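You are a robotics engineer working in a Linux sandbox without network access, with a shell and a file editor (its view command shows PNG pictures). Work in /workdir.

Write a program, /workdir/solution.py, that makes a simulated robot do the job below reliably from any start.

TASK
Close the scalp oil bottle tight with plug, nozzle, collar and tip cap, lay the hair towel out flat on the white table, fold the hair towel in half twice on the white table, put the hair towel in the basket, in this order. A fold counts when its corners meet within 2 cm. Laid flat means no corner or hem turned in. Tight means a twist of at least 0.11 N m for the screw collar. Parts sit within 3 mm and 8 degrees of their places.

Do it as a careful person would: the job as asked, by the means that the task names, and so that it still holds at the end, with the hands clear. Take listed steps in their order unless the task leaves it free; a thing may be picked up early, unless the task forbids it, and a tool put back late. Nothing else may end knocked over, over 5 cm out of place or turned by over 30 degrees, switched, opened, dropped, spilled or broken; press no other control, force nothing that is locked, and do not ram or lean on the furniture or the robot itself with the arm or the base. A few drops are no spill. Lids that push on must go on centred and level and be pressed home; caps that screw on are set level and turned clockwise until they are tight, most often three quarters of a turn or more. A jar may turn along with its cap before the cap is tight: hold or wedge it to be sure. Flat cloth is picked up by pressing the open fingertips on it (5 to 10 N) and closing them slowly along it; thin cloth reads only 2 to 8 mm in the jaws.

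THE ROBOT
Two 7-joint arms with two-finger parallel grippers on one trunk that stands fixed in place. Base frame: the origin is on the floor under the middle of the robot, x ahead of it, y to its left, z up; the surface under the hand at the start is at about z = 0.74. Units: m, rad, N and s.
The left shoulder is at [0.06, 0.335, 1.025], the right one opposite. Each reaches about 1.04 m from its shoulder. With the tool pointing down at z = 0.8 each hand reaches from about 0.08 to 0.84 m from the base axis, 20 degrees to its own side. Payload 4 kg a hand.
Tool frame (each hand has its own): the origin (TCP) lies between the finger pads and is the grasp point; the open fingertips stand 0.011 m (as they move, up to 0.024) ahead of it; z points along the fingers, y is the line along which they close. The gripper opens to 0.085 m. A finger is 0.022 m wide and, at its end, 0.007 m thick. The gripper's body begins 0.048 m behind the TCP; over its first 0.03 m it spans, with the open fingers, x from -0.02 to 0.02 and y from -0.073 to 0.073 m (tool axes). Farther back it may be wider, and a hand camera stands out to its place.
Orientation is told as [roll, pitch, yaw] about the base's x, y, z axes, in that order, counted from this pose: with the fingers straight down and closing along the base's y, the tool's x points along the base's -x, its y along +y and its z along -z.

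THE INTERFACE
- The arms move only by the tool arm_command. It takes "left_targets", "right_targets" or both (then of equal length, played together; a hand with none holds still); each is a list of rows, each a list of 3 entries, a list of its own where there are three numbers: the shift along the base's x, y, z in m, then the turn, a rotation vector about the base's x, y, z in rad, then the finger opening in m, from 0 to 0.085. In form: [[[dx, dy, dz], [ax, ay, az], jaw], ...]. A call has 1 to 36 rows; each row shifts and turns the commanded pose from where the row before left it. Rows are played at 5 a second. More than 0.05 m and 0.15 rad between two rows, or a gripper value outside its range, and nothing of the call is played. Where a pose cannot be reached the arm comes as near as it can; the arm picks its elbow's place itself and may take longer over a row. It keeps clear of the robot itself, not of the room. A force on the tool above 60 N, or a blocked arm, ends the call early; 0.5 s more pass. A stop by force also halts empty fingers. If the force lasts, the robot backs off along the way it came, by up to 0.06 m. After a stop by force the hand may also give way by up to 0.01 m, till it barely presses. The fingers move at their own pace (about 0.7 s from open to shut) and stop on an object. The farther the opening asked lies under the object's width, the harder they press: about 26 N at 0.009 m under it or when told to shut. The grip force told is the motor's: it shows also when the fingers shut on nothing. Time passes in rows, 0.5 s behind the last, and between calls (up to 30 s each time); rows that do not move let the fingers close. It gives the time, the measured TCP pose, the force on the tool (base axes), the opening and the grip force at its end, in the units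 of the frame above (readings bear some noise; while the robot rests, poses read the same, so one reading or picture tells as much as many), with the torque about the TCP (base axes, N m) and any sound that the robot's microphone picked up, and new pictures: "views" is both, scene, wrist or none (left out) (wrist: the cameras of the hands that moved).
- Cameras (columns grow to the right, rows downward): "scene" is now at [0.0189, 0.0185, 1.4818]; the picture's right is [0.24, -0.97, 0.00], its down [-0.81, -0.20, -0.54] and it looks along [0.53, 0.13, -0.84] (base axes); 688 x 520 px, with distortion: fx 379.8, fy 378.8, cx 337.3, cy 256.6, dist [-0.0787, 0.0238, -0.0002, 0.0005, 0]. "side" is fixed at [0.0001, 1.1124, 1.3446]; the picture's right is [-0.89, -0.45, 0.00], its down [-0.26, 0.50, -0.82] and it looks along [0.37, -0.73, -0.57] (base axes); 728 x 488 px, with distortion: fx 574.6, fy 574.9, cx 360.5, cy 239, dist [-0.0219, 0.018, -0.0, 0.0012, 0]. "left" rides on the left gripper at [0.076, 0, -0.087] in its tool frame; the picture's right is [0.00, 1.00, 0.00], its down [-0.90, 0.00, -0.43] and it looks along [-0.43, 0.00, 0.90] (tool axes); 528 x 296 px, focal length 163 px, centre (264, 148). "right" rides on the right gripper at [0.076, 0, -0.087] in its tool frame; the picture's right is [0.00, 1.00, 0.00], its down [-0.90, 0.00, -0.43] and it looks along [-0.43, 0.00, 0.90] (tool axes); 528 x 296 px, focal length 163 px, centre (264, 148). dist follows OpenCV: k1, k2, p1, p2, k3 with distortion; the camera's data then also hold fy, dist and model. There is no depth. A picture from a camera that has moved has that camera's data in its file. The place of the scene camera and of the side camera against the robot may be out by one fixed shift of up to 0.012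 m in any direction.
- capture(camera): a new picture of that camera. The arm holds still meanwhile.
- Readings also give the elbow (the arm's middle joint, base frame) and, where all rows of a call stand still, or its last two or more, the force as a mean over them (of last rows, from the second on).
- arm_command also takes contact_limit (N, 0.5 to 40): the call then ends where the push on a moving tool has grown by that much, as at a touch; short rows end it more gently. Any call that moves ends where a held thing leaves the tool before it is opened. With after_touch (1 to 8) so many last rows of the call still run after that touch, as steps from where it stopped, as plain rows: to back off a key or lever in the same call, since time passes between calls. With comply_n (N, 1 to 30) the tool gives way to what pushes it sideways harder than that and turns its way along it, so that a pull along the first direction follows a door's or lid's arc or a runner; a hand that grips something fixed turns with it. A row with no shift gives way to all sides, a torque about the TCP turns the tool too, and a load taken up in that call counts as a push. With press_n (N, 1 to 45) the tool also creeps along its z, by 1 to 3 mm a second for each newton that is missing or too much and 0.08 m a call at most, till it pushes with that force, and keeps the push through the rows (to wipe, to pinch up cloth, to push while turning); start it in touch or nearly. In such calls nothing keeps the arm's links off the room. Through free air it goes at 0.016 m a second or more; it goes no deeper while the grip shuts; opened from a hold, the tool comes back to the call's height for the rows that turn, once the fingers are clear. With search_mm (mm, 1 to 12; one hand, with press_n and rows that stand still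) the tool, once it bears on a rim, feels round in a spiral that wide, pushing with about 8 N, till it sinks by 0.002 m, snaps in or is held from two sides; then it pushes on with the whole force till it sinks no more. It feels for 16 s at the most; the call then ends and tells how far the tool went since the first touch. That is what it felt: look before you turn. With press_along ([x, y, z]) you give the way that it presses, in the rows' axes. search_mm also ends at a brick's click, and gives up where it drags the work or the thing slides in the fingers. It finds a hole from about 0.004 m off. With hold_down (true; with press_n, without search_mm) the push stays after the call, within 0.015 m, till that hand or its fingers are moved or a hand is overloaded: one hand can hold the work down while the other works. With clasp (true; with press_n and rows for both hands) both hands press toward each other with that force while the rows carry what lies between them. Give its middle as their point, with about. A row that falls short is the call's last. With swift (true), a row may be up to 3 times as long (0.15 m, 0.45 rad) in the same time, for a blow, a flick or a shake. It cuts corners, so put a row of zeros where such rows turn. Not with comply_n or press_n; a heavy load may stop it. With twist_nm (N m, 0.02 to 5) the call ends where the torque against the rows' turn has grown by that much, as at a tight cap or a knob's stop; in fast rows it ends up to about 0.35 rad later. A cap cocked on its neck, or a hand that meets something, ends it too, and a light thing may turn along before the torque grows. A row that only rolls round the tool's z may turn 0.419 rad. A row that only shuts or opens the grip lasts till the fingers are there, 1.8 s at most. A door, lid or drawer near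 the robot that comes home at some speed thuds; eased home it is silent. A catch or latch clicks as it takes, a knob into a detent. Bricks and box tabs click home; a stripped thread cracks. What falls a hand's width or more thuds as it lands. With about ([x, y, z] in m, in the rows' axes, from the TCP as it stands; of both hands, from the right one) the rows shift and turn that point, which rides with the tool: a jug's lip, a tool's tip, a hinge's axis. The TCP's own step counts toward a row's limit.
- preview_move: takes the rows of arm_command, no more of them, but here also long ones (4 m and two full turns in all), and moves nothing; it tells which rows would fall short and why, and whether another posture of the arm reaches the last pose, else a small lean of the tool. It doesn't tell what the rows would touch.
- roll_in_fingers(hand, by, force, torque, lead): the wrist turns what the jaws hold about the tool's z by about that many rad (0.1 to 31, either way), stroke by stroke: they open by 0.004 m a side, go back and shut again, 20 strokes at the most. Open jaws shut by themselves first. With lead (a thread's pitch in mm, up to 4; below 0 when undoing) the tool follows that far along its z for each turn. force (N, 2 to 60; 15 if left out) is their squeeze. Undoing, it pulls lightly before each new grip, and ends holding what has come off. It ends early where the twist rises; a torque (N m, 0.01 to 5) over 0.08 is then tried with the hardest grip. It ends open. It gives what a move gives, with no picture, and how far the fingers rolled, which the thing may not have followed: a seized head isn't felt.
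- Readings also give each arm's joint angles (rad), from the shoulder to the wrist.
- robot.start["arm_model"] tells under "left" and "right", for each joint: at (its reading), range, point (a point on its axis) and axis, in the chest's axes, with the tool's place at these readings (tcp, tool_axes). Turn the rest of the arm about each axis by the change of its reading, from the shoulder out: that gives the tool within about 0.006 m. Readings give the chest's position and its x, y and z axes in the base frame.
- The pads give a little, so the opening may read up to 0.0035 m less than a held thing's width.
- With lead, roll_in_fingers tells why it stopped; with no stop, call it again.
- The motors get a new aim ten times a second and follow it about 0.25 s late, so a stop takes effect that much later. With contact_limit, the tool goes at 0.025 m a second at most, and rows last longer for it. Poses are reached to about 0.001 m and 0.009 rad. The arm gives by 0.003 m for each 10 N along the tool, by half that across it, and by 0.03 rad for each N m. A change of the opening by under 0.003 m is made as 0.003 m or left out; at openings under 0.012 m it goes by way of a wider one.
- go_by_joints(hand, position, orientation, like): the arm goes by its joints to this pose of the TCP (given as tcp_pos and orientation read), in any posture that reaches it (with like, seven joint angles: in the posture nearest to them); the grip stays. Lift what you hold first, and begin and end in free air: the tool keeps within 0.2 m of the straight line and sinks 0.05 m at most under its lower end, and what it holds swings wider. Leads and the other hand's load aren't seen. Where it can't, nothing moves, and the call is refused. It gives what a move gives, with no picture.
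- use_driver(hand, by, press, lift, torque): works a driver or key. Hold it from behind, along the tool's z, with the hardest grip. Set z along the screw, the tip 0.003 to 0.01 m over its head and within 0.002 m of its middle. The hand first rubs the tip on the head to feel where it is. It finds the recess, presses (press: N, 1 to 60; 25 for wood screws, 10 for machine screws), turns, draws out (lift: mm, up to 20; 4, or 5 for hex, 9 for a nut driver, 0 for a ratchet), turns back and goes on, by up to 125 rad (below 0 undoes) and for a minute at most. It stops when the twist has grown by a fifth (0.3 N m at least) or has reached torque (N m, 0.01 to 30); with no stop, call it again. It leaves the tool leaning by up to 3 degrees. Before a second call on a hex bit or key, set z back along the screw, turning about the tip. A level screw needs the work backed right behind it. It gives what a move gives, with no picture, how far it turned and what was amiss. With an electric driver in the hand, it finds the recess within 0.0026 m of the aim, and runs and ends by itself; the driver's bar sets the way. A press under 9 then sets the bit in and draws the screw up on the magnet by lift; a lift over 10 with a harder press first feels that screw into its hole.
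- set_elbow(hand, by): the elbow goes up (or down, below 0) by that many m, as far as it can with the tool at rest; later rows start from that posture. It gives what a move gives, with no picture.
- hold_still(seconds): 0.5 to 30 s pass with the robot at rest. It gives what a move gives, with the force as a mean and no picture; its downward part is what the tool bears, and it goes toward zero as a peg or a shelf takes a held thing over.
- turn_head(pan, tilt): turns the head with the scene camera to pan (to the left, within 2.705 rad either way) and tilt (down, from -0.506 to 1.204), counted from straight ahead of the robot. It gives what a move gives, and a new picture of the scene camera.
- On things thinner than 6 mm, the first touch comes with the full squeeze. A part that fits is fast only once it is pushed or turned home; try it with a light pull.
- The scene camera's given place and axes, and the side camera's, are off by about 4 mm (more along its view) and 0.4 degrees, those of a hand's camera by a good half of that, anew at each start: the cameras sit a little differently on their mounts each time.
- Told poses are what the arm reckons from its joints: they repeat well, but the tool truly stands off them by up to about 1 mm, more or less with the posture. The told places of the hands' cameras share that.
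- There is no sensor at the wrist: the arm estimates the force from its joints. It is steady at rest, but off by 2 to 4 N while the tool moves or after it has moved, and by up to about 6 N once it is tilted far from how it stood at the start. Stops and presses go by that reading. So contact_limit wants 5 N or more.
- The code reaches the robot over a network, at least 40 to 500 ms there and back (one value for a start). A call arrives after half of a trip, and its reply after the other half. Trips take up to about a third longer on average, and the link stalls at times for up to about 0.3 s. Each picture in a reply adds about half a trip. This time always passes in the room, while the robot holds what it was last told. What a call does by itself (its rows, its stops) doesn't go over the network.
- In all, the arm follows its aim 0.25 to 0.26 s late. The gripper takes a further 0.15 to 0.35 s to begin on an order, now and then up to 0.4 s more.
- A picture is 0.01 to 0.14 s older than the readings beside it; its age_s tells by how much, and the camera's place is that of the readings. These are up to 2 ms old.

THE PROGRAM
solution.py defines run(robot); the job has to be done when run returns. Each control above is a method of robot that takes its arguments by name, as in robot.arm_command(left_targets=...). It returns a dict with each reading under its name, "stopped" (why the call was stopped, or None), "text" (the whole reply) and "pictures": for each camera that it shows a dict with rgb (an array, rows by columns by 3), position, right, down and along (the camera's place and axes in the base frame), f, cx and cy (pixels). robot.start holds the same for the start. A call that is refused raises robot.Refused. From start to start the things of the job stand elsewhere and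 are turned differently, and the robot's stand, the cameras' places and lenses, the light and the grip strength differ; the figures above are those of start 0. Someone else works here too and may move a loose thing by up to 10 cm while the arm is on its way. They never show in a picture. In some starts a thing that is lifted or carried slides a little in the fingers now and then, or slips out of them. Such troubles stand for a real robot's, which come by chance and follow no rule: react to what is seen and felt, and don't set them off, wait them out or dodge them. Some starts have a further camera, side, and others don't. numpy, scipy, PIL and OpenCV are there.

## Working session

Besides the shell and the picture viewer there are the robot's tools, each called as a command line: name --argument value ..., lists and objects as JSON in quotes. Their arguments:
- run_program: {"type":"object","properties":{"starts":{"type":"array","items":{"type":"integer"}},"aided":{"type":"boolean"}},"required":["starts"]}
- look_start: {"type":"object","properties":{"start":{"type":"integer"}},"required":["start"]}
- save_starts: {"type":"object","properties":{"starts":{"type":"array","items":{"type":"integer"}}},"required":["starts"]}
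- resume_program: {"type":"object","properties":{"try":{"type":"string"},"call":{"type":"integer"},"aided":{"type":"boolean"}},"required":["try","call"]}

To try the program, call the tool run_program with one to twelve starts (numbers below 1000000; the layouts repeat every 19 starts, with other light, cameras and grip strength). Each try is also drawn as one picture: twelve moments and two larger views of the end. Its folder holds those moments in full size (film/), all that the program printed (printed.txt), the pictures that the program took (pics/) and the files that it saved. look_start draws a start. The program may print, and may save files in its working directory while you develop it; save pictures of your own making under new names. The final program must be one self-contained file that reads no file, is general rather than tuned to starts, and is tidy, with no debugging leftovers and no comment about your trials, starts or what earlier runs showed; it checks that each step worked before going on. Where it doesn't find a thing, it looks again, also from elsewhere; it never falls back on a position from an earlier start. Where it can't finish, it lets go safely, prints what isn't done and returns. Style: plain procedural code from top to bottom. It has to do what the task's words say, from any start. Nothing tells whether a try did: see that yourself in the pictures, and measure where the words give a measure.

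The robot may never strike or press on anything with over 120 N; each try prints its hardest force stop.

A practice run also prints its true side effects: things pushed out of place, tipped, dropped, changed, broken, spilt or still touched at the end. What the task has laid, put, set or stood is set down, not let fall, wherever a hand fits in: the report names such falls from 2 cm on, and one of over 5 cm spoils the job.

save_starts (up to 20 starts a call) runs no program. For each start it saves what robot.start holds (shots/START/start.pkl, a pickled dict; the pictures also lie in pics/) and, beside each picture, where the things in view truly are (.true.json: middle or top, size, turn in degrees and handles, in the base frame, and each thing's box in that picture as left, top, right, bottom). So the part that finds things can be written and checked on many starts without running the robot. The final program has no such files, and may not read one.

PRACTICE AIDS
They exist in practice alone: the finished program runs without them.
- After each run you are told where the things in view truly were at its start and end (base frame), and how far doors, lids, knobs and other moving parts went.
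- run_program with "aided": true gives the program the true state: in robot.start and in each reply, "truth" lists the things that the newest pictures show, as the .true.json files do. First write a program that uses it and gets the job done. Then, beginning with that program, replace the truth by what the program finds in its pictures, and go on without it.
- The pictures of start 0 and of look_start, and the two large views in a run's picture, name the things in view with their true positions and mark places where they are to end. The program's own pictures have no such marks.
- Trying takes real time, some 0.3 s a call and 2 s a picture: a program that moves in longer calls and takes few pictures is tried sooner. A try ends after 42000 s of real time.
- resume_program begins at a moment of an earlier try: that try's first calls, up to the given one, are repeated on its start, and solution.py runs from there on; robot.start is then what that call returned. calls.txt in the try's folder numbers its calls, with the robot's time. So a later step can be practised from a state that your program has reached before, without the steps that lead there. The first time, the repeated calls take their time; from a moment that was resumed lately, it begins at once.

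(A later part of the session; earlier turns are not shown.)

View /workdir/v/a.png

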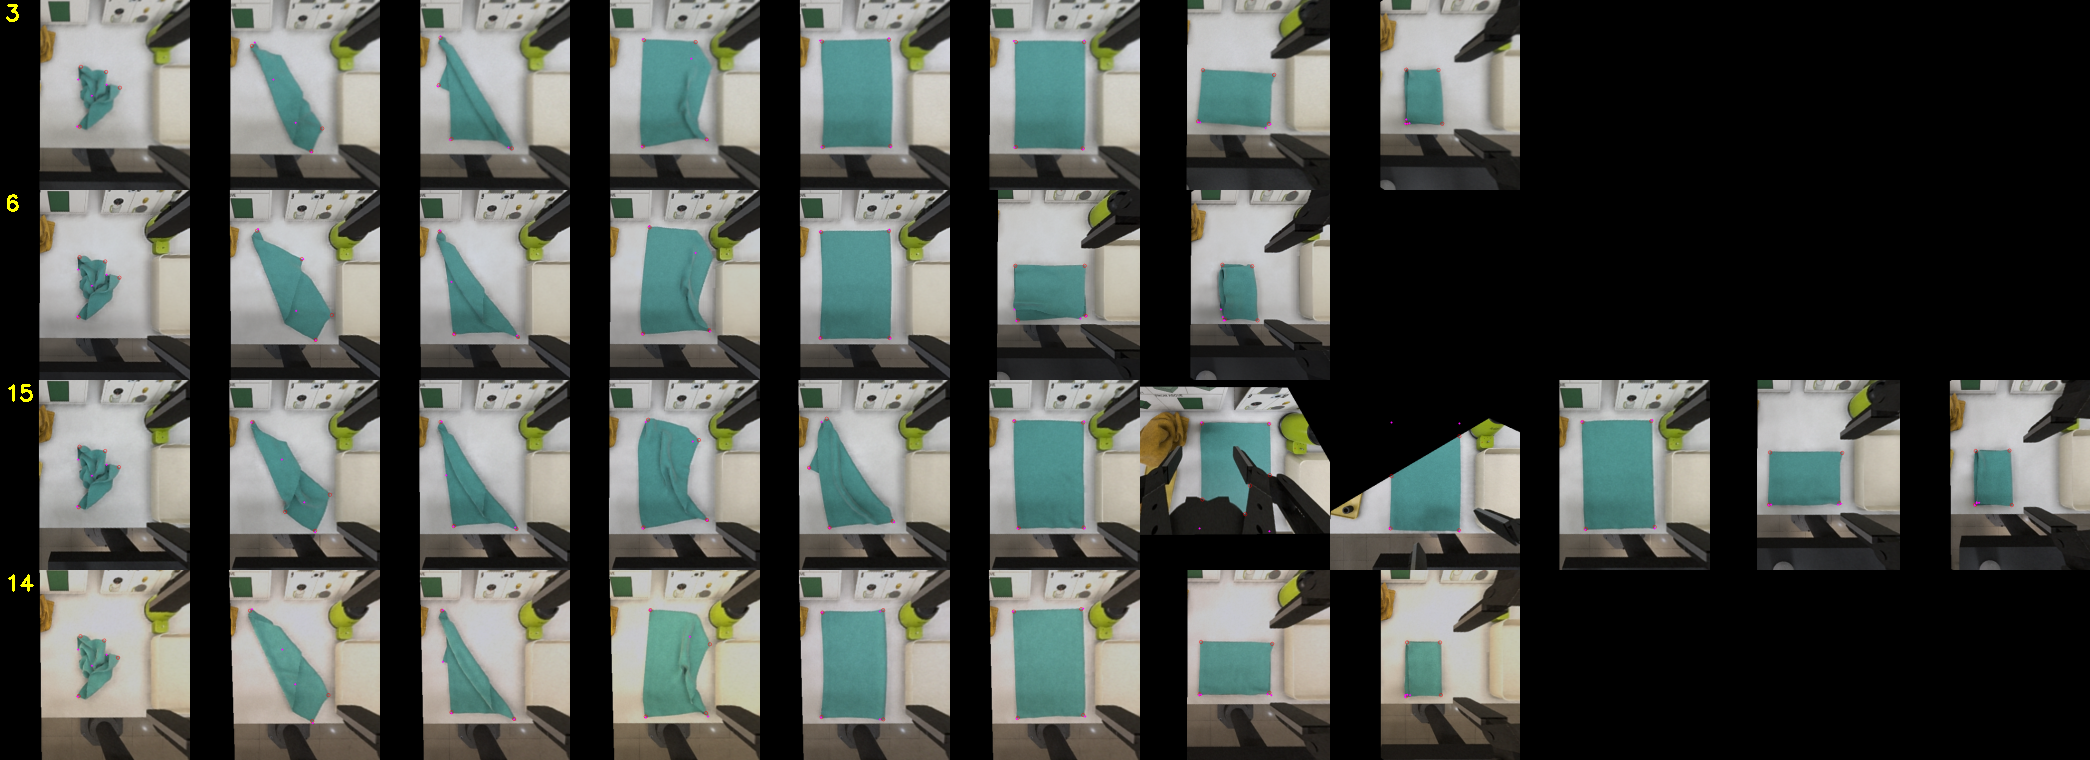

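```bash
cd /workdir; ls; ls dev tools; wc -l dev/*.py; cat dev/base.py
```

```text
__pycache__
dev
pics
runs
shots
solution.py
start0
tools
v
dev:
b0.py
b1.py
b2.py
b3.py
b4.py
base.py
base_029.py
cal.py
cl.py
dbg.py
e1.py
e2.py
e3.py
e4.py
e5.py
e5lib.py
e6.py
e7.py
e7lib.py
e8.py
ids.py
r1.py
r2.py
r3.py
see.py
towel.py
towel_029.py
towel_old.py

tools:
folds.py
layouts.json
looks.py
mk.sh
mock.py
mont.py
ortho.py
pic.py
summ.py
t1.py
t10.py
t11.py
t12.py
t13.py
t2.py
t3.py
t4.py
t5.py
t6.py
t7.py
t8.py
t9.py
     7 dev/b0.py
    44 dev/b1.py
    45 dev/b2.py
   117 dev/b3.py
    11 dev/b4.py
   195 dev/base.py
   171 dev/base_029.py
    30 dev/cal.py
    51 dev/cl.py
    39 dev/dbg.py
    21 dev/e1.py
    33 dev/e2.py
    12 dev/e3.py
    31 dev/e4.py
    64 dev/e5.py
    24 dev/e5lib.py
    48 dev/e6.py
    27 dev/e7.py
    32 dev/e7lib.py
    34 dev/e8.py
     5 dev/ids.py
    36 dev/r1.py
    22 dev/r2.py
    18 dev/r3.py
    48 dev/see.py
   425 dev/towel.py
   390 dev/towel_029.py
   278 dev/towel_old.py
  2258 total
import itertools
import time
import cv2
import numpy as np
from scipy import ndimage, optimize
from scipy.spatial.transform import Rotation

HANDS = ("left", "right")
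SHOULDER = {"left": np.array([0.06, 0.335, 1.025]), "right": np.array([0.06, -0.335, 1.025])}
DOWN = np.diag([-1.0, 1.0, -1.0])
OPEN = 0.085

now = {}
jaws = {"left": OPEN, "right": OPEN}
stretch = {"left": 0.722, "right": 0.722}
mounts = {"left": np.zeros(3), "right": np.zeros(3)}


def rot(vector):
    return Rotation.from_rotvec(vector).as_matrix()


def unit(vector):
    return np.asarray(vector, float) / (np.linalg.norm(vector) + 1e-12)


def heading(vector):
    return float(np.arctan2(vector[1], vector[0]))


def toward(angle):
    return np.array([np.cos(angle), np.sin(angle)])


def nearest_turn(angle, wanted, period=2 * np.pi):
    return angle + period * np.round((wanted - angle) / period)


def note(reply):
    """Keeps a reply's readings, and puts the hands' cameras where they truly sit."""
    now.update(reply)
    now["pictures"] = {name: dict(picture) for name, picture in (reply.get("pictures") or {}).items()}
    for name, picture in now["pictures"].items():
        picture["rgb"] = balanced(picture["rgb"])
        picture["axes"] = np.array([picture["right"], picture["down"], picture["along"]])
        picture["position"] = picture["position"] + mounts.get(name, np.zeros(3)) @ picture["axes"]
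    return now


def tcp(hand):
    return np.array(now[hand + "_tcp_pos"], float)


def width(hand):
    return now[hand + "_width"]


def tool_axes(pose):
    """A pose is x, y, z, the yaw of the upright tool, and its lean about the base's x and y."""
    return rot([pose[4], pose[5], 0]) @ rot([0, 0, pose[3]]) @ DOWN


def pose_of(hand):
    axes = Rotation.from_euler("xyz", now[hand + "_orientation"]).as_matrix() @ DOWN
    lean = np.cross([0, 0, -1], axes[:, 2])
    lean = unit(lean) * np.arctan2(np.linalg.norm(lean), -axes[2, 2])
    wound = now[hand + "_joint angles"][6] * (-1 if hand == "left" else 1)
    yaw = nearest_turn(heading(-(rot(-lean) @ axes)[:, 0]), easy_yaw(hand, tcp(hand)) + wound)
    return np.array([*tcp(hand), yaw, lean[0], lean[1]])


def easy_yaw(hand, place):
    """The yaw at which the last joint stands in the middle of its range."""
    return heading(np.asarray(place[:2]) - SHOULDER[hand][:2]) - np.pi


def reachable(hand, pose):
    upper, fore, wrist = 0.421, 0.314, 0.31
    fingers = tool_axes(pose)[:, 2]
    line = pose[:3] - wrist * fingers - SHOULDER[hand]
    span = np.linalg.norm(line)
    if not 0.252 < span < stretch[hand]:
        return False
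    line /= span
    along = (upper ** 2 - fore ** 2 + span ** 2) / (2 * span)
    elbow = along * line + np.sqrt(upper ** 2 - along ** 2) * unit(np.array([0, 0, 1]) - line[2] * line)
    return (span * line - elbow) @ fingers / fore > np.cos(1.8)


def pose_at(hand, place, yaw=None):
    """The pose at a place, leaning from or to the shoulder no more than the reach asks for."""
    out = toward(easy_yaw(hand, place) + np.pi)
    yaw = easy_yaw(hand, place) if yaw is None else yaw
    way = 1 if np.linalg.norm(np.add(place, [0, 0, 0.31]) - SHOULDER[hand]) > 0.26 else -1
    for angle in way * np.arange(0, 1.6, 0.02):
        pose = np.array([*place, yaw, angle * out[1], -angle * out[0]])
        if reachable(hand, pose):
            break
    return pose


def level_pose(hand, place, yaw):
    """The pose at a place with both fingertips at one height: it leans only about the line along which they close."""
    out = easy_yaw(hand, place) + np.pi
    way = nearest_turn(yaw, out, np.pi)
    for lean in sorted(np.arange(-0.3, 0.62, 0.02), key=abs):
        twist = np.sign(out - way) * np.clip(2 * lean, 0, min(abs(out - way), 0.25))
        x, y = toward(way + twist)
        pose = np.array([*place, yaw + twist, lean * y, -lean * x])
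        if reachable(hand, pose):
            return pose
    return pose_at(hand, place, yaw)


def row(first, second, jaw):
    turn = Rotation.from_matrix(tool_axes(second) @ tool_axes(first).T).as_rotvec()
    return [(second - first)[:3].tolist(), turn.tolist(), float(jaw)]


def still(jaw, count=1):
    return [[[0, 0, 0], [0, 0, 0], float(jaw)] for _ in range(count)]


def play(robot, rows, **options):
    count = len(next(iter(rows.values())))
    for first in range(0, count, 36):
        part = {hand + "_targets": own[first:first + 36] for hand, own in rows.items()}
        reply = note(robot.arm_command(**part, **options))
        for hand, own in rows.items():
            jaws[hand] = own[first:first + 36][-1][2]
        if reply["stopped"]:
            break
    return reply


def travel(robot, paths, step=0.045, jaw=None, **options):
    """Takes each hand through its list of poses; the hands pass their n-th poses together."""
    at = {hand: pose_of(hand) for hand in paths}
    rows = {hand: [] for hand in paths}
    for leg in zip(*paths.values()):
        goals = dict(zip(paths, leg))
        need = max(max(np.linalg.norm(goals[h][:3] - at[h][:3]) / step,
                       np.linalg.norm(goals[h][3:] - at[h][3:]) / 0.135) for h in paths)
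        for hand in paths:
            poses = np.linspace(at[hand], goals[hand], max(1, int(np.ceil(need))) + 1)
            rows[hand] += [row(a, b, jaws[hand] if jaw is None else jaw) for a, b in zip(poses, poses[1:])]
        at = goals
    return play(robot, rows, **options)


def move(robot, hand, *poses, **options):
    return travel(robot, {hand: poses}, **options)


def straighten(robot, hand, pose):
    """Takes a free hand to a pose with the elbow over the line from shoulder to wrist, if the arm is twisted."""
    if abs(now[hand + "_joint angles"][2]) < 1.2 and now[hand + "_joint angles"][1] > -0.2:
        return
    way = -1 if hand == "left" else 1
    easy = easy_yaw(hand, pose)
    like = [way * (easy + np.pi), 0.4, 0.0, 1.4, 0.0, 1.35, way * (pose[3] - easy)]
    orientation = Rotation.from_matrix(tool_axes(pose) @ DOWN).as_euler("xyz")
    try:
        note(robot.go_by_joints(hand=hand, position=pose[:3].tolist(), orientation=orientation.tolist(), like=like))
        log("straightened", hand, now[hand + "_joint angles"], *brief(now))
    except robot.Refused as refusal:
        print("The", hand, "arm keeps its posture:", refusal)


def shifted(pose, dx=0.0, dy=0.0, dz=0.0):
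    return pose + np.array([dx, dy, dz, 0, 0, 0])


def begin(robot):
    note(robot.start)
    for hand in HANDS:
        if hand in now["pictures"] and width(hand) > 0.084:
            mounts[hand] = mount_error(now["pictures"][hand])[0]
        jaws[hand] = 0.0 if now[hand + "_finger_force"] > 3 else min(OPEN, width(hand))


def truth(name):
    for t in now["truth"]:
        if t["name"] == name:
            return t


def brief(reply):
    return [l[:160] for l in reply["text"].split("\n") if not any(l.startswith(k) for k in ("clock", "left_", "right_", "chest", "head", "left joints", "right joints"))]


def show(tag, hand):
    print(tag, "t", now["clock"], "r", round(time.time() - T0), hand[0], pose_of(hand).round(3).tolist(), "F", now[hand + "_force"], "w", now[hand + "_width"], now[hand + "_finger_force"], *brief(now), flush=True)

T0 = time.time()
```

```bash
cd /workdir; cat dev/towel.py
```

```text
TABLE = 0.74
LONG, SHORT = 0.454, 0.297
SLANT = np.arctan2(SHORT, LONG)
CELL = 0.002
INSET = 0.027
FLAP = 0.035


def across(vector):
    return np.array([-vector[1], vector[0]])


def spun(vector, angle):
    return rot([0, 0, angle])[:2, :2] @ vector


def at_height(xy, z):
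    return np.concatenate([xy, np.full((*xy.shape[:-1], 1), z)], -1)


def grid(middle, size, cell=CELL):
    steps = np.arange(-size / 2, size / 2, cell)
    return np.stack(np.meshgrid(middle[0] + steps, middle[1] + steps, indexing="ij"), -1)


def teal(rgb):
    tone = tones(rgb)
    return (tone[..., 1] < -0.2) & (tone[..., 2] - tone[..., 1] > 0.2)


def towel_outline(picture, middle, z):
    """The towel's outline, anticlockwise with a point every 2 mm, or None."""
    xy = grid(middle, 0.8)
    rgb = sample(picture, at_height(xy, z))
    mask = ndimage.binary_opening(teal(rgb), np.ones((3, 3)))
    if mask.sum() * CELL ** 2 < 0.008:
        return None
    green = rgb[..., 1] - rgb[..., 0]
    mask |= ndimage.binary_dilation(mask, iterations=3) & (green > 0.4 * np.median(green[mask]))
    mask = cv2.morphologyEx(mask.astype(np.uint8), cv2.MORPH_CLOSE, cv2.getStructuringElement(cv2.MORPH_ELLIPSE, (9, 9)))
    best = max(cv2.findContours(mask, cv2.RETR_EXTERNAL, cv2.CHAIN_APPROX_NONE)[0], key=cv2.contourArea)
    line = ndimage.gaussian_filter1d(xy[best[:, 0, 1], best[:, 0, 0]], 1.5, axis=0, mode="wrap")
    if cv2.contourArea(line.astype(np.float32), True) < 0:
        line = line[::-1]
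    run = np.r_[0, np.cumsum(np.linalg.norm(np.diff(line, axis=0), axis=1))]
    return np.stack([np.interp(np.arange(0, run[-1], CELL), run, line[:, i]) for i in range(2)], 1)


def edge_gap(picture, point, outward, z, reach):
    """How far outward of a point the towel's edge runs; NaN if none is seen within reach."""
    steps = np.arange(-reach - 0.008, reach + 0.008, 0.0005)
    xy = point + steps[:, None, None] * outward + np.linspace(-0.008, 0.008, 5)[:, None] * across(outward)
    rgb = sample(picture, at_height(xy, z)).mean(1)
    last = max(np.flatnonzero(tones(rgb)[:, 1] < -0.18), default=0)
    if not 16 <= last < len(steps) - 16:
        return np.nan
    green = (rgb[:, 1] - rgb[:, 0])[last - 16:last + 16]
    return steps[last - 16] + 0.0005 * np.sum(green > (green[:6].mean() + green[-6:].mean()) / 2)


def corner_seen(picture, guess, outwards, z, reach):
    """A corner of the towel near a guess, from the two edges that face outwards; the guess where they aren't seen."""
    for inside in (reach + 0.012, INSET):
        for out, other in (outwards, outwards[::-1]):
            guess = guess + out * np.nan_to_num(edge_gap(picture, guess - inside * other, out, z, reach))
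    return guess


def tips_of(outline, span=0.045):
    """The outline's tips: index, place, inner angle and the heading into the cloth."""
    count = int(span / CELL)
    onward, back = np.roll(outline, -count, 0) - outline, np.roll(outline, count, 0) - outline
    start = np.arctan2(onward[:, 1], onward[:, 0])
    angle = (np.arctan2(back[:, 1], back[:, 0]) - start) % (2 * np.pi)
    least = (angle == ndimage.minimum_filter1d(angle, 2 * count, mode="wrap")) & (angle < 2.3)
    return [{"at": i, "xy": outline[i], "angle": angle[i], "into": start[i] + angle[i] / 2} for i in np.flatnonzero(least)]


def straight_hems(outline):
    """The hems that run straight from tip to tip."""
    hems = []
    for first, second in itertools.permutations(tips_of(outline), 2):
        chord = second["xy"] - first["xy"]
        inward, span = across(unit(chord)), np.linalg.norm(chord)
        between = np.roll(outline, -first["at"], 0)[:(second["at"] - first["at"]) % len(outline) + 1]
        bulge = np.abs((between - first["xy"]) @ inward).max()
        blunt = [abs(tip["angle"] - 1.62) for tip in (first, second)]
        length, leg = (SHORT, LONG) if span < 0.34 else (LONG, SHORT)
        flaw = abs(span - length + 0.006) + bulge + 0.03 * sum(blunt)
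        if bulge < 0.04 and min(blunt) < 0.45 and ((outline - first["xy"]) @ inward).max() > 0.72 * leg:
            hems.append({"tips": (first, second), "body": heading(inward), "leg": leg, "lack": length - 0.006 - span,
                         "flaw": flaw, "clean": flaw < 0.05 and max(blunt) < 0.45})
    return hems


def four_corners(outline):
    """The corners of the four straight sides that fit an outline (near right, far right, far left, near left), and its worst gap."""
    box = cv2.boxPoints(cv2.minAreaRect(outline.astype(np.float32))).astype(float)
    along = unit(max(np.roll(box, -1, 0) - box, key=lambda side: unit(side)[0]))
    axes = np.array([along, across(along)])
    local = outline @ axes.T
    low, high = local.min(0), local.max(0)
    side = np.argmin(np.hstack([local - low, high - local]), 1)
    inner = np.abs(local - (low + high) / 2) < (high - low) / 2 - 0.02
    lines = []
    for k in (0, 1, 2, 3):
        own = local[(side == k) & inner[:, 1 - k % 2]]
        slope, offset = np.polyfit(own[:, 1 - k % 2], own[:, k % 2], 1) if len(own) > 9 else (0, np.r_[low, high][k])
        lines.append([1, -slope, offset] if k % 2 == 0 else [-slope, 1, offset])
    lines = np.array(lines)
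    corners = np.array([np.linalg.solve(lines[[k, k - 3], :2], lines[[k, k - 3], 2]) for k in range(4)]) @ axes
    bulge = np.abs(local @ lines[:, :2].T - lines[:, 2]).min(1).max()
    return corners, max(bulge, *[np.linalg.norm(outline - corner, axis=1).min() for corner in corners])


def side_lengths(corners):
    """The lengths of the right, far, left and near side."""
    return np.linalg.norm(np.roll(corners, -1, 0) - corners, axis=1)


def lies_flat(outline):
    corners, gap = four_corners(outline)
    log("flat?", side_lengths(corners).round(3), round(gap, 4))
    return gap < 0.012 and np.abs(side_lengths(corners) - [LONG, SHORT, LONG, SHORT]).max() < 0.011


def aside(hand):
    return pose_at(hand, (0.46, place["towel"][1] + (0.36 if hand == "left" else -0.36), 1.02))


def raised(hand):
    here = pose_of(hand)
    return pose_at(hand, (*here[:2], max(here[2], 0.93)), here[3])


def look_at_towel(robot, middle, z=TABLE + 0.004, height=1.12):
    above = pose_at("left", (*(middle + [0, 0.02]), height), -np.pi / 2)
    paths = {"left": [raised("left"), above], "right": [raised("right"), aside("right")]}
    picture = travel(robot, paths, jaw=OPEN, views="wrist")["pictures"]["left"]
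    outline = towel_outline(picture, middle, z)
    seen(outline, picture, middle, z)
    for hand, path in paths.items():
        straighten(robot, hand, path[-1])
    return outline


def at_tip(tip):
    """A grip is a place and the heading along which the fingers close."""
    return {"xy": tip["xy"] + 0.042 * toward(tip["into"]), "closing": tip["into"] + np.pi / 2}


def on_hem(corner, other, body, depth, inset=INSET):
    """The grip on a hem next to a corner, with what a closer look at that corner needs."""
    outwards = (-toward(body), across(toward(body)) * np.sign((corner - other) @ across(toward(body))))
    return {"xy": corner - depth * outwards[0] - inset * outwards[1], "closing": body, "corner": corner, "outwards": outwards}


def grip_yaws(grips, end, turn):
    """For each hand the yaw that closes the fingers as wanted, suits its wrist and keeps its camera off the other hand."""
    middle = np.mean([grip["xy"] for grip in grips.values()], 0)

    def cost(yaws):
        strain, spots = 0, []
        for (hand, grip), yaw in zip(grips.items(), yaws):
            last = end + spun(grip["xy"] - middle, turn)
            strain += max(abs(yaw - easy_yaw(hand, grip["xy"])), abs(yaw + turn - easy_yaw(hand, last))) ** 3
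            spots.append(np.array([grip["xy"], grip["xy"] - 0.076 * toward(yaw)]))
        gap = np.linalg.norm(spots[0][:, None] - spots[-1], axis=2).min() if len(spots) > 1 else 1
        return strain + 1000 * max(0, 0.13 - gap)

    choices = [[nearest_turn(grip["closing"] - np.pi / 2, -np.pi, np.pi) + k * np.pi for k in (-1, 0, 1)] for grip in grips.values()]
    return dict(zip(grips, min(itertools.product(*choices), key=cost)))


def holds(hand):
    return not jaws[hand] and width(hand) > 0.0015


def pinch(robot, grips, yaws, layers):
    """Looks again at the grips from close by, presses the open fingertips on the cloth and closes them along it.

    On several layers the hand follows the closing, so that the finger on the cloth stays put and the layers don't slide."""
    jaw, press, height, tilt = {1: (0.058, 8, 0.031, 0), 2: (V["jaw2"], 11, 0.037, 0.05), 4: (0.075, 15, 0.047, 0.15)}[layers]

    def over(hand, z):
        lean = -tilt * across(toward(grips[hand]["closing"]))
        return level_pose(hand, (*grips[hand]["xy"], TABLE + z), yaws[hand]) + [0, 0, 0, 0, *lean]

    closer = [hand for hand in grips if "corner" in grips[hand]]
    travel(robot, {hand: [over(hand, 0.19), over(hand, 0.11)] for hand in grips}, jaw=jaw, views="wrist" if closer else "none")
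    for hand in closer:
        grip = grips[hand]
        change = corner_seen(now["pictures"][hand], grip["corner"], grip["outwards"], TABLE + 0.003 * layers, 0.02) - grip["corner"]
        grip["xy"] = grip["xy"] + change
        log("   closer", hand, ((grip["corner"] + change) * 1000).round(1), (change * 1000).round(1))
    travel(robot, {hand: [over(hand, height + 0.03), over(hand, height)] for hand in grips}, step=0.02)
    if layers == 1 or (layers == 4 and not V["follow4"]):
        steps = [(jaw, 0)] * 6 + [(gap, 0) for gap in np.linspace(jaw, 0.028, 5)[1:]] + [(0, 0)]
    else:
        gaps = np.arange(jaw - 0.004, 0.006 * layers, -0.004)
        steps = [(jaw, 0)] * 6 + [(gaps[0], 0.0003)] + [(gap, 0.002) for gap in gaps[1:]] + [(0, 0.002)] * 2 + [(0, 0)] * 2
    for grip in grips.values():
        grip["xy"] = grip["xy"] + sum(shift for _, shift in steps) * toward(grip["closing"])
    for _ in range(4):
        rows = {hand: [[[*(shift * toward(grip["closing"])).tolist(), 0], [0, 0, 0], float(gap)] for gap, shift in steps] for hand, grip in grips.items()}
        if not play(robot, rows, press_n=press)["stopped"]:
            break
        log("pinch stopped", now["stopped"])
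        steps = [step for step in steps[:-1] if step[0] < max(map(width, grips))] + [(0, 0)]
    for hand in grips:
        show("pinched", hand)


def carry(robot, hold, stations, **options):
    """Takes the hands that hold the towel through stations of their middle: place, height over the table and turn."""
    paths = {hand: [pose_at(hand, (*(xy + spun(arm, turn)), TABLE + z), yaw + turn) for xy, z, turn in stations]
             for hand, (arm, yaw) in hold.items()}
    reply = travel(robot, paths, **options)
    log("carry", *brief(reply), [(pose_of(hand).round(3).tolist(), width(hand), now[hand + "_force"]) for hand in hold])
    if options.get("views"):
        corners("carried")
    return not reply["stopped"] and all(map(holds, hold))


def let_go(robot, hands, sweep=None):
    """Opens the fingers and lifts them; a sweep on the way brushes the pinched hem over."""
    play(robot, {hand: still(0.058 if sweep is None else 0.03) for hand in hands})
    if sweep is not None:
        travel(robot, {hand: [shifted(pose_of(hand), *sweep)] for hand in hands}, step=0.01, jaw=0.058)
    travel(robot, {hand: [shifted(pose_of(hand), dz=0.1)] for hand in hands}, step=0.03)


def take_hold(robot, grips, end, turn=0.0, layers=1, wider=0.0):
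    """Pinches the towel and lifts it a little, to carry it to end and turn it on the way.

    Gives each hand's offset from the middle of the grips and its yaw, as they are to be there, or None."""
    pinch(robot, grips, grip_yaws(grips, end, turn), layers)
    middle = np.mean([grip["xy"] for grip in grips.values()], 0)
    hold = {hand: (spun(grip["xy"] - middle + wider / 2 * unit(grip["xy"] - middle), turn), pose_of(hand)[3] + turn) for hand, grip in grips.items()}
    if min(map(width, grips)) > 0.0015 * layers and carry(robot, hold, [(middle, 0.055, -turn)], step=0.02):
        return hold
    log("MISSED")
    let_go(robot, grips)
    return None


def take_up(robot, grips, body, trail, start, top, rise, wider=0.0, layers=1):
    """Lifts the towel by rise toward its body and lets it hang from top over start. The heading body is turned to trail."""
    middle = np.mean([grip["xy"] for grip in grips.values()], 0)
    turn = nearest_turn(trail - body, 0)
    hold = take_hold(robot, grips, start, turn, layers, wider)
    if hold is None:
        return None
    over = middle + rise * toward(body)
    if carry(robot, hold, [(over, top, -turn), ((over + start) / 2, top, -turn / 2), (start, top, 0)], step=0.03):
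        play(robot, {hand: still(0, 4) for hand in grips}, views="scene")
        corners("hang")
        return hold
    return recover(robot)


def recover(robot):
    """Lays the towel back on the table after a hand has lost it."""
    log("RECOVER")
    hand = next(filter(holds, HANDS), None)
    free = [other for other in HANDS if other != hand]
    play(robot, {other: still(OPEN) for other in free})
    travel(robot, {other: [raised(other), aside(other)] for other in free})
    if hand:
        way = toward(SLANT if hand == "left" else -SLANT)
        hold = {hand: (np.zeros(2), pose_of(hand)[3])}
        carry(robot, hold, [(tcp(hand)[:2], 0.4, 0), (place["towel"] - 0.2 * way, 0.54, 0)], step=0.03)
        carry(robot, hold, [(place["towel"] + 0.225 * way, 0.035, 0)], step=0.02)
        let_go(robot, [hand])


def relay(robot, grips, body, tail, trail, reach, drag, rise, wider=0.0):
    """Takes the towel up and trails it out: its tail ends at tail, toward the heading trail, and the hands reach before it."""
    way = [(-drag - 0.02, reach + 0.037), (0.015 - drag, reach + 0.003), (0.045, reach - 0.02),
           (reach - 0.075, 0.09), (reach - 0.025, V["low"] + 0.01), (reach, V["low"])]
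    stations = [(tail - gone * toward(trail), z, 0) for gone, z in way]
    hold = take_up(robot, grips, body, trail, stations[0][0], reach + 0.05, rise, wider)
    if hold is None:
        return False
    if not carry(robot, hold, stations, step=0.015):
        recover(robot)
        return False
    let_go(robot, grips)
    return True


def lay_by_hem(robot, hem, depth):
    """Lays the towel out by its near hem, toward the robot, or by its left one, toward the left."""
    lack, leg, trail = hem["lack"], hem["leg"], hem["trail"]
    turned_in = hem["clean"] and lack > 0.014
    inset = min(lack + 0.015, 0.05) if turned_in else INSET
    grips = {hand: at_tip(tip) if tip["angle"] < 1.2 else on_hem(tip["xy"], other["xy"], hem["body"], depth, inset)
             for hand, (tip, other) in zip(HANDS, (hem["tips"], hem["tips"][::-1]))}
    tail = place["towel"] + leg / 2 * toward(trail) - [0, 0 if leg == SHORT else 0.02 if hem["clean"] else 0.035]
    reach = leg - FLAP - (0 if hem["clean"] else 0.01)
    wider = 0.006 if turned_in else np.clip(lack + 0.002, 0, 0.012)
    if leg == LONG:
        return relay(robot, grips, hem["body"], tail, trail, reach, 0.01, leg / 2, wider)
    # The right wrist works next to the left upper arm here, so the left arm stays bent with its elbow swung out.
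    full, stretch["left"] = stretch["left"], 0.65
    move(robot, "left", level_pose("left", (*grips["left"]["xy"], 0.93), -np.pi))
    note(robot.set_elbow(hand="left", by=-0.13))
    log("elbow", now["left_elbow"])
    done = relay(robot, grips, hem["body"], tail, trail, reach, 0.01, leg / 2, wider)
    log("elbow", now["left_elbow"])
    move(robot, "right", raised("right"), aside("right"))
    note(robot.set_elbow(hand="left", by=0.2))
    log("elbow", now["left_elbow"], now["left_joint angles"])
    stretch["left"] = full
    return done


def flatten(robot, looked):
    """Lays the towel out by a tip, then by its diagonal, then by its hems until it lies flat. Gives its outline or None."""
    middle = place["towel"]
    last, misses = None, 0
    for _ in range(V["actions"]):
        outline = look_at_towel(robot, looked)
        looked = middle
        if lies_flat(outline):
            return outline
        tips = tips_of(outline)
        ends = max(itertools.combinations(tips, 2), key=lambda pair: np.linalg.norm(pair[0]["xy"] - pair[1]["xy"]), default=None)
        hems = straight_hems(outline) if cv2.contourArea(outline.astype(np.float32)) > 0.27 * LONG * SHORT else []
        for hem in hems:
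            hem["trail"] = -np.pi / 2 if hem["leg"] == SHORT else 0.0
        hems = [hem for hem in hems if np.cos(hem["body"] - hem["trail"]) > 0.5 and hem["trail"] != last
                and (hem["clean"] or (hem["trail"] == 0 and hem["flaw"] < 0.14))]
        if hems and last != "tip" and misses < 3:
            hem = min(hems, key=lambda hem: hem["flaw"] + 0.05 * (not hem["clean"]))
            step = hem["trail"]
            log("ACTION hem", round(step, 1), hem["clean"], round(hem["flaw"], 3), round(hem["lack"], 3), [round(float(tip["angle"]), 2) for tip in hem["tips"]])
            done = lay_by_hem(robot, hem, V["depth"] + 0.005 * misses)
        elif ends and last != "diagonal" and misses < 2 and np.linalg.norm(ends[0]["xy"] - ends[1]["xy"]) > 0.485:
            pair = sorted(ends, key=lambda tip: -tip["xy"] @ toward(1.0))
            line = pair[0]["xy"] - pair[1]["xy"]
            step, trail = "diagonal", SLANT + np.pi / 2
            log("ACTION", step)
            done = relay(robot, dict(zip(HANDS, map(at_tip, pair))), heading(across(line)), middle + 0.24 * toward(trail), trail, 0.24, 0, 0,
                         np.clip(0.55 - np.linalg.norm(line), 0, 0.04))
        else:
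            tips.sort(key=lambda tip: -np.linalg.norm(tip["xy"] - outline.mean(0)))
            tip = min(tips, key=lambda tip: tip["xy"] @ toward(SLANT)) if last == "tip" and not misses else tips[misses % len(tips)]
            step = "tip"
            log("ACTION", step)
            done = relay(robot, {"left": at_tip(tip)}, tip["into"], middle - 0.235 * toward(SLANT), SLANT + np.pi, 0.46, 0.055, 0.09)
        last, misses = (step, 0) if done else (last, misses + 1)
    return None


def lower_onto(robot, hold, grips, guesses, outwards, z, offsets, way, lead, sweep=None):
    """Looks at the corners that the held ones are to meet, and brings these down on them along a way."""
    ahead = outwards["left"][0]
    targets = {hand: corner_seen(now["pictures"][hand], guesses[hand], outwards[hand], z, 0.04) for hand in HANDS}
    log("   targets", [(t * 1000).round(1) for t in targets.values()])
    targets = {hand: targets[hand] - INSET * outwards[hand][1] + offsets[hand] for hand in HANDS}
    turn = nearest_turn(heading(targets["left"] - targets["right"]) - heading(hold["left"][0]), 0)
    end = np.mean([targets[hand] - spun(hold[hand][0], turn) for hand in lead], 0)
    log("AIM", end.round(4), round(turn, 3))
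    if not carry(robot, hold, [(end - back * spun(ahead, turn), height, turn) for back, height in way], step=0.012, views="wrist"):
        recover(robot)
        return False
    let_go(robot, grips, sweep)
    return True


def fold_once(robot, outline):
    """Takes the towel up by its near hem, combs its tail over the table's edge, lays half of it down and brings the hem back."""
    right, _, _, left = four_corners(outline)[0]
    body = heading(across(right - left))
    grips = {"left": on_hem(left, right, body, V["depth"]), "right": on_hem(right, left, body, V["depth"])}
    tail, ahead = np.array([place["edge"] + 0.05, place["towel"][1] - 0.007]), toward(0)
    hang = LONG - FLAP + 0.015
    hold = take_up(robot, grips, body, 0, tail - 0.085 * ahead, hang + 0.03, 0.1, 0.002)
    if hold is None:
        return False
    for way in V["way1"]:
        if not carry(robot, hold, [(tail + gone * ahead, z, 0) for gone, z in way], step=0.015, views="wrist"):
            recover(robot)
            return False
    outwards = {hand: (-ahead, sign * across(ahead)) for hand, sign in zip(HANDS, (1, -1))}
    guesses = {hand: tail + SHORT / 2 * outwards[hand][1] for hand in HANDS}
    offsets = {hand: beyond * ahead + V["shift"] * across(ahead) for hand, beyond in zip(HANDS, V["beyond1"])}
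    return lower_onto(robot, hold, grips, guesses, outwards, TABLE + 0.003, offsets, V["land1"], HANDS)


def fold_twice(robot, outline):
    """Pinches both layers at the right side and carries them over to the left side."""
    near, far, far_left, near_left = four_corners(outline)[0]
    ahead = across(unit(far - near))
    grips = {"left": on_hem(far, near, heading(ahead), V["depth2"][0]), "right": on_hem(near, far, heading(ahead), V["depth2"][1])}
    hold = take_hold(robot, grips, (near_left + far_left) / 2, layers=2)
    if hold is None:
        return False
    middle = np.mean([grip["xy"] for grip in grips.values()], 0)
    for way in V["way2"]:
        if not carry(robot, hold, [(middle + gone * ahead, z, 0) for gone, z in way], step=0.015, views="wrist"):
            recover(robot)
            return False
    outwards = {hand: (ahead, grips[hand]["outwards"][1]) for hand in HANDS}
    guesses = {"left": far_left - 0.01 * ahead, "right": near_left - 0.01 * ahead}
    offsets = {"left": -V["beyond2"][0] * ahead, "right": -V["beyond2"][1] * ahead}
    return lower_onto(robot, hold, grips, guesses, outwards, TABLE + 0.009, offsets, V["land2"], ["right"], 0.06 * ahead)


def stow(robot, outline):
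    """Pinches all layers at the near side, next to the corners, and lays the towel into the basket, far side first."""
    right, _, _, left = four_corners(outline)[0]
    body = heading(across(right - left))
    grips = {"right": on_hem(left, right, body, V["depth4"], V["inset4"])}
    tail, ahead = place["basket"] + [LONG / 4, SHORT / 4 - V["inset4"]], toward(np.pi)
    stations = [(tail + gone * ahead, z, 0) for gone, z in V["way4"]]
    hold = take_up(robot, grips, body, 0, stations[0][0], stations[0][1], 0.1, layers=4)
    if hold is None:
        return False
    carry(robot, hold, stations[1:], step=0.015, views="wrist")
    let_go(robot, grips)
    return True
```

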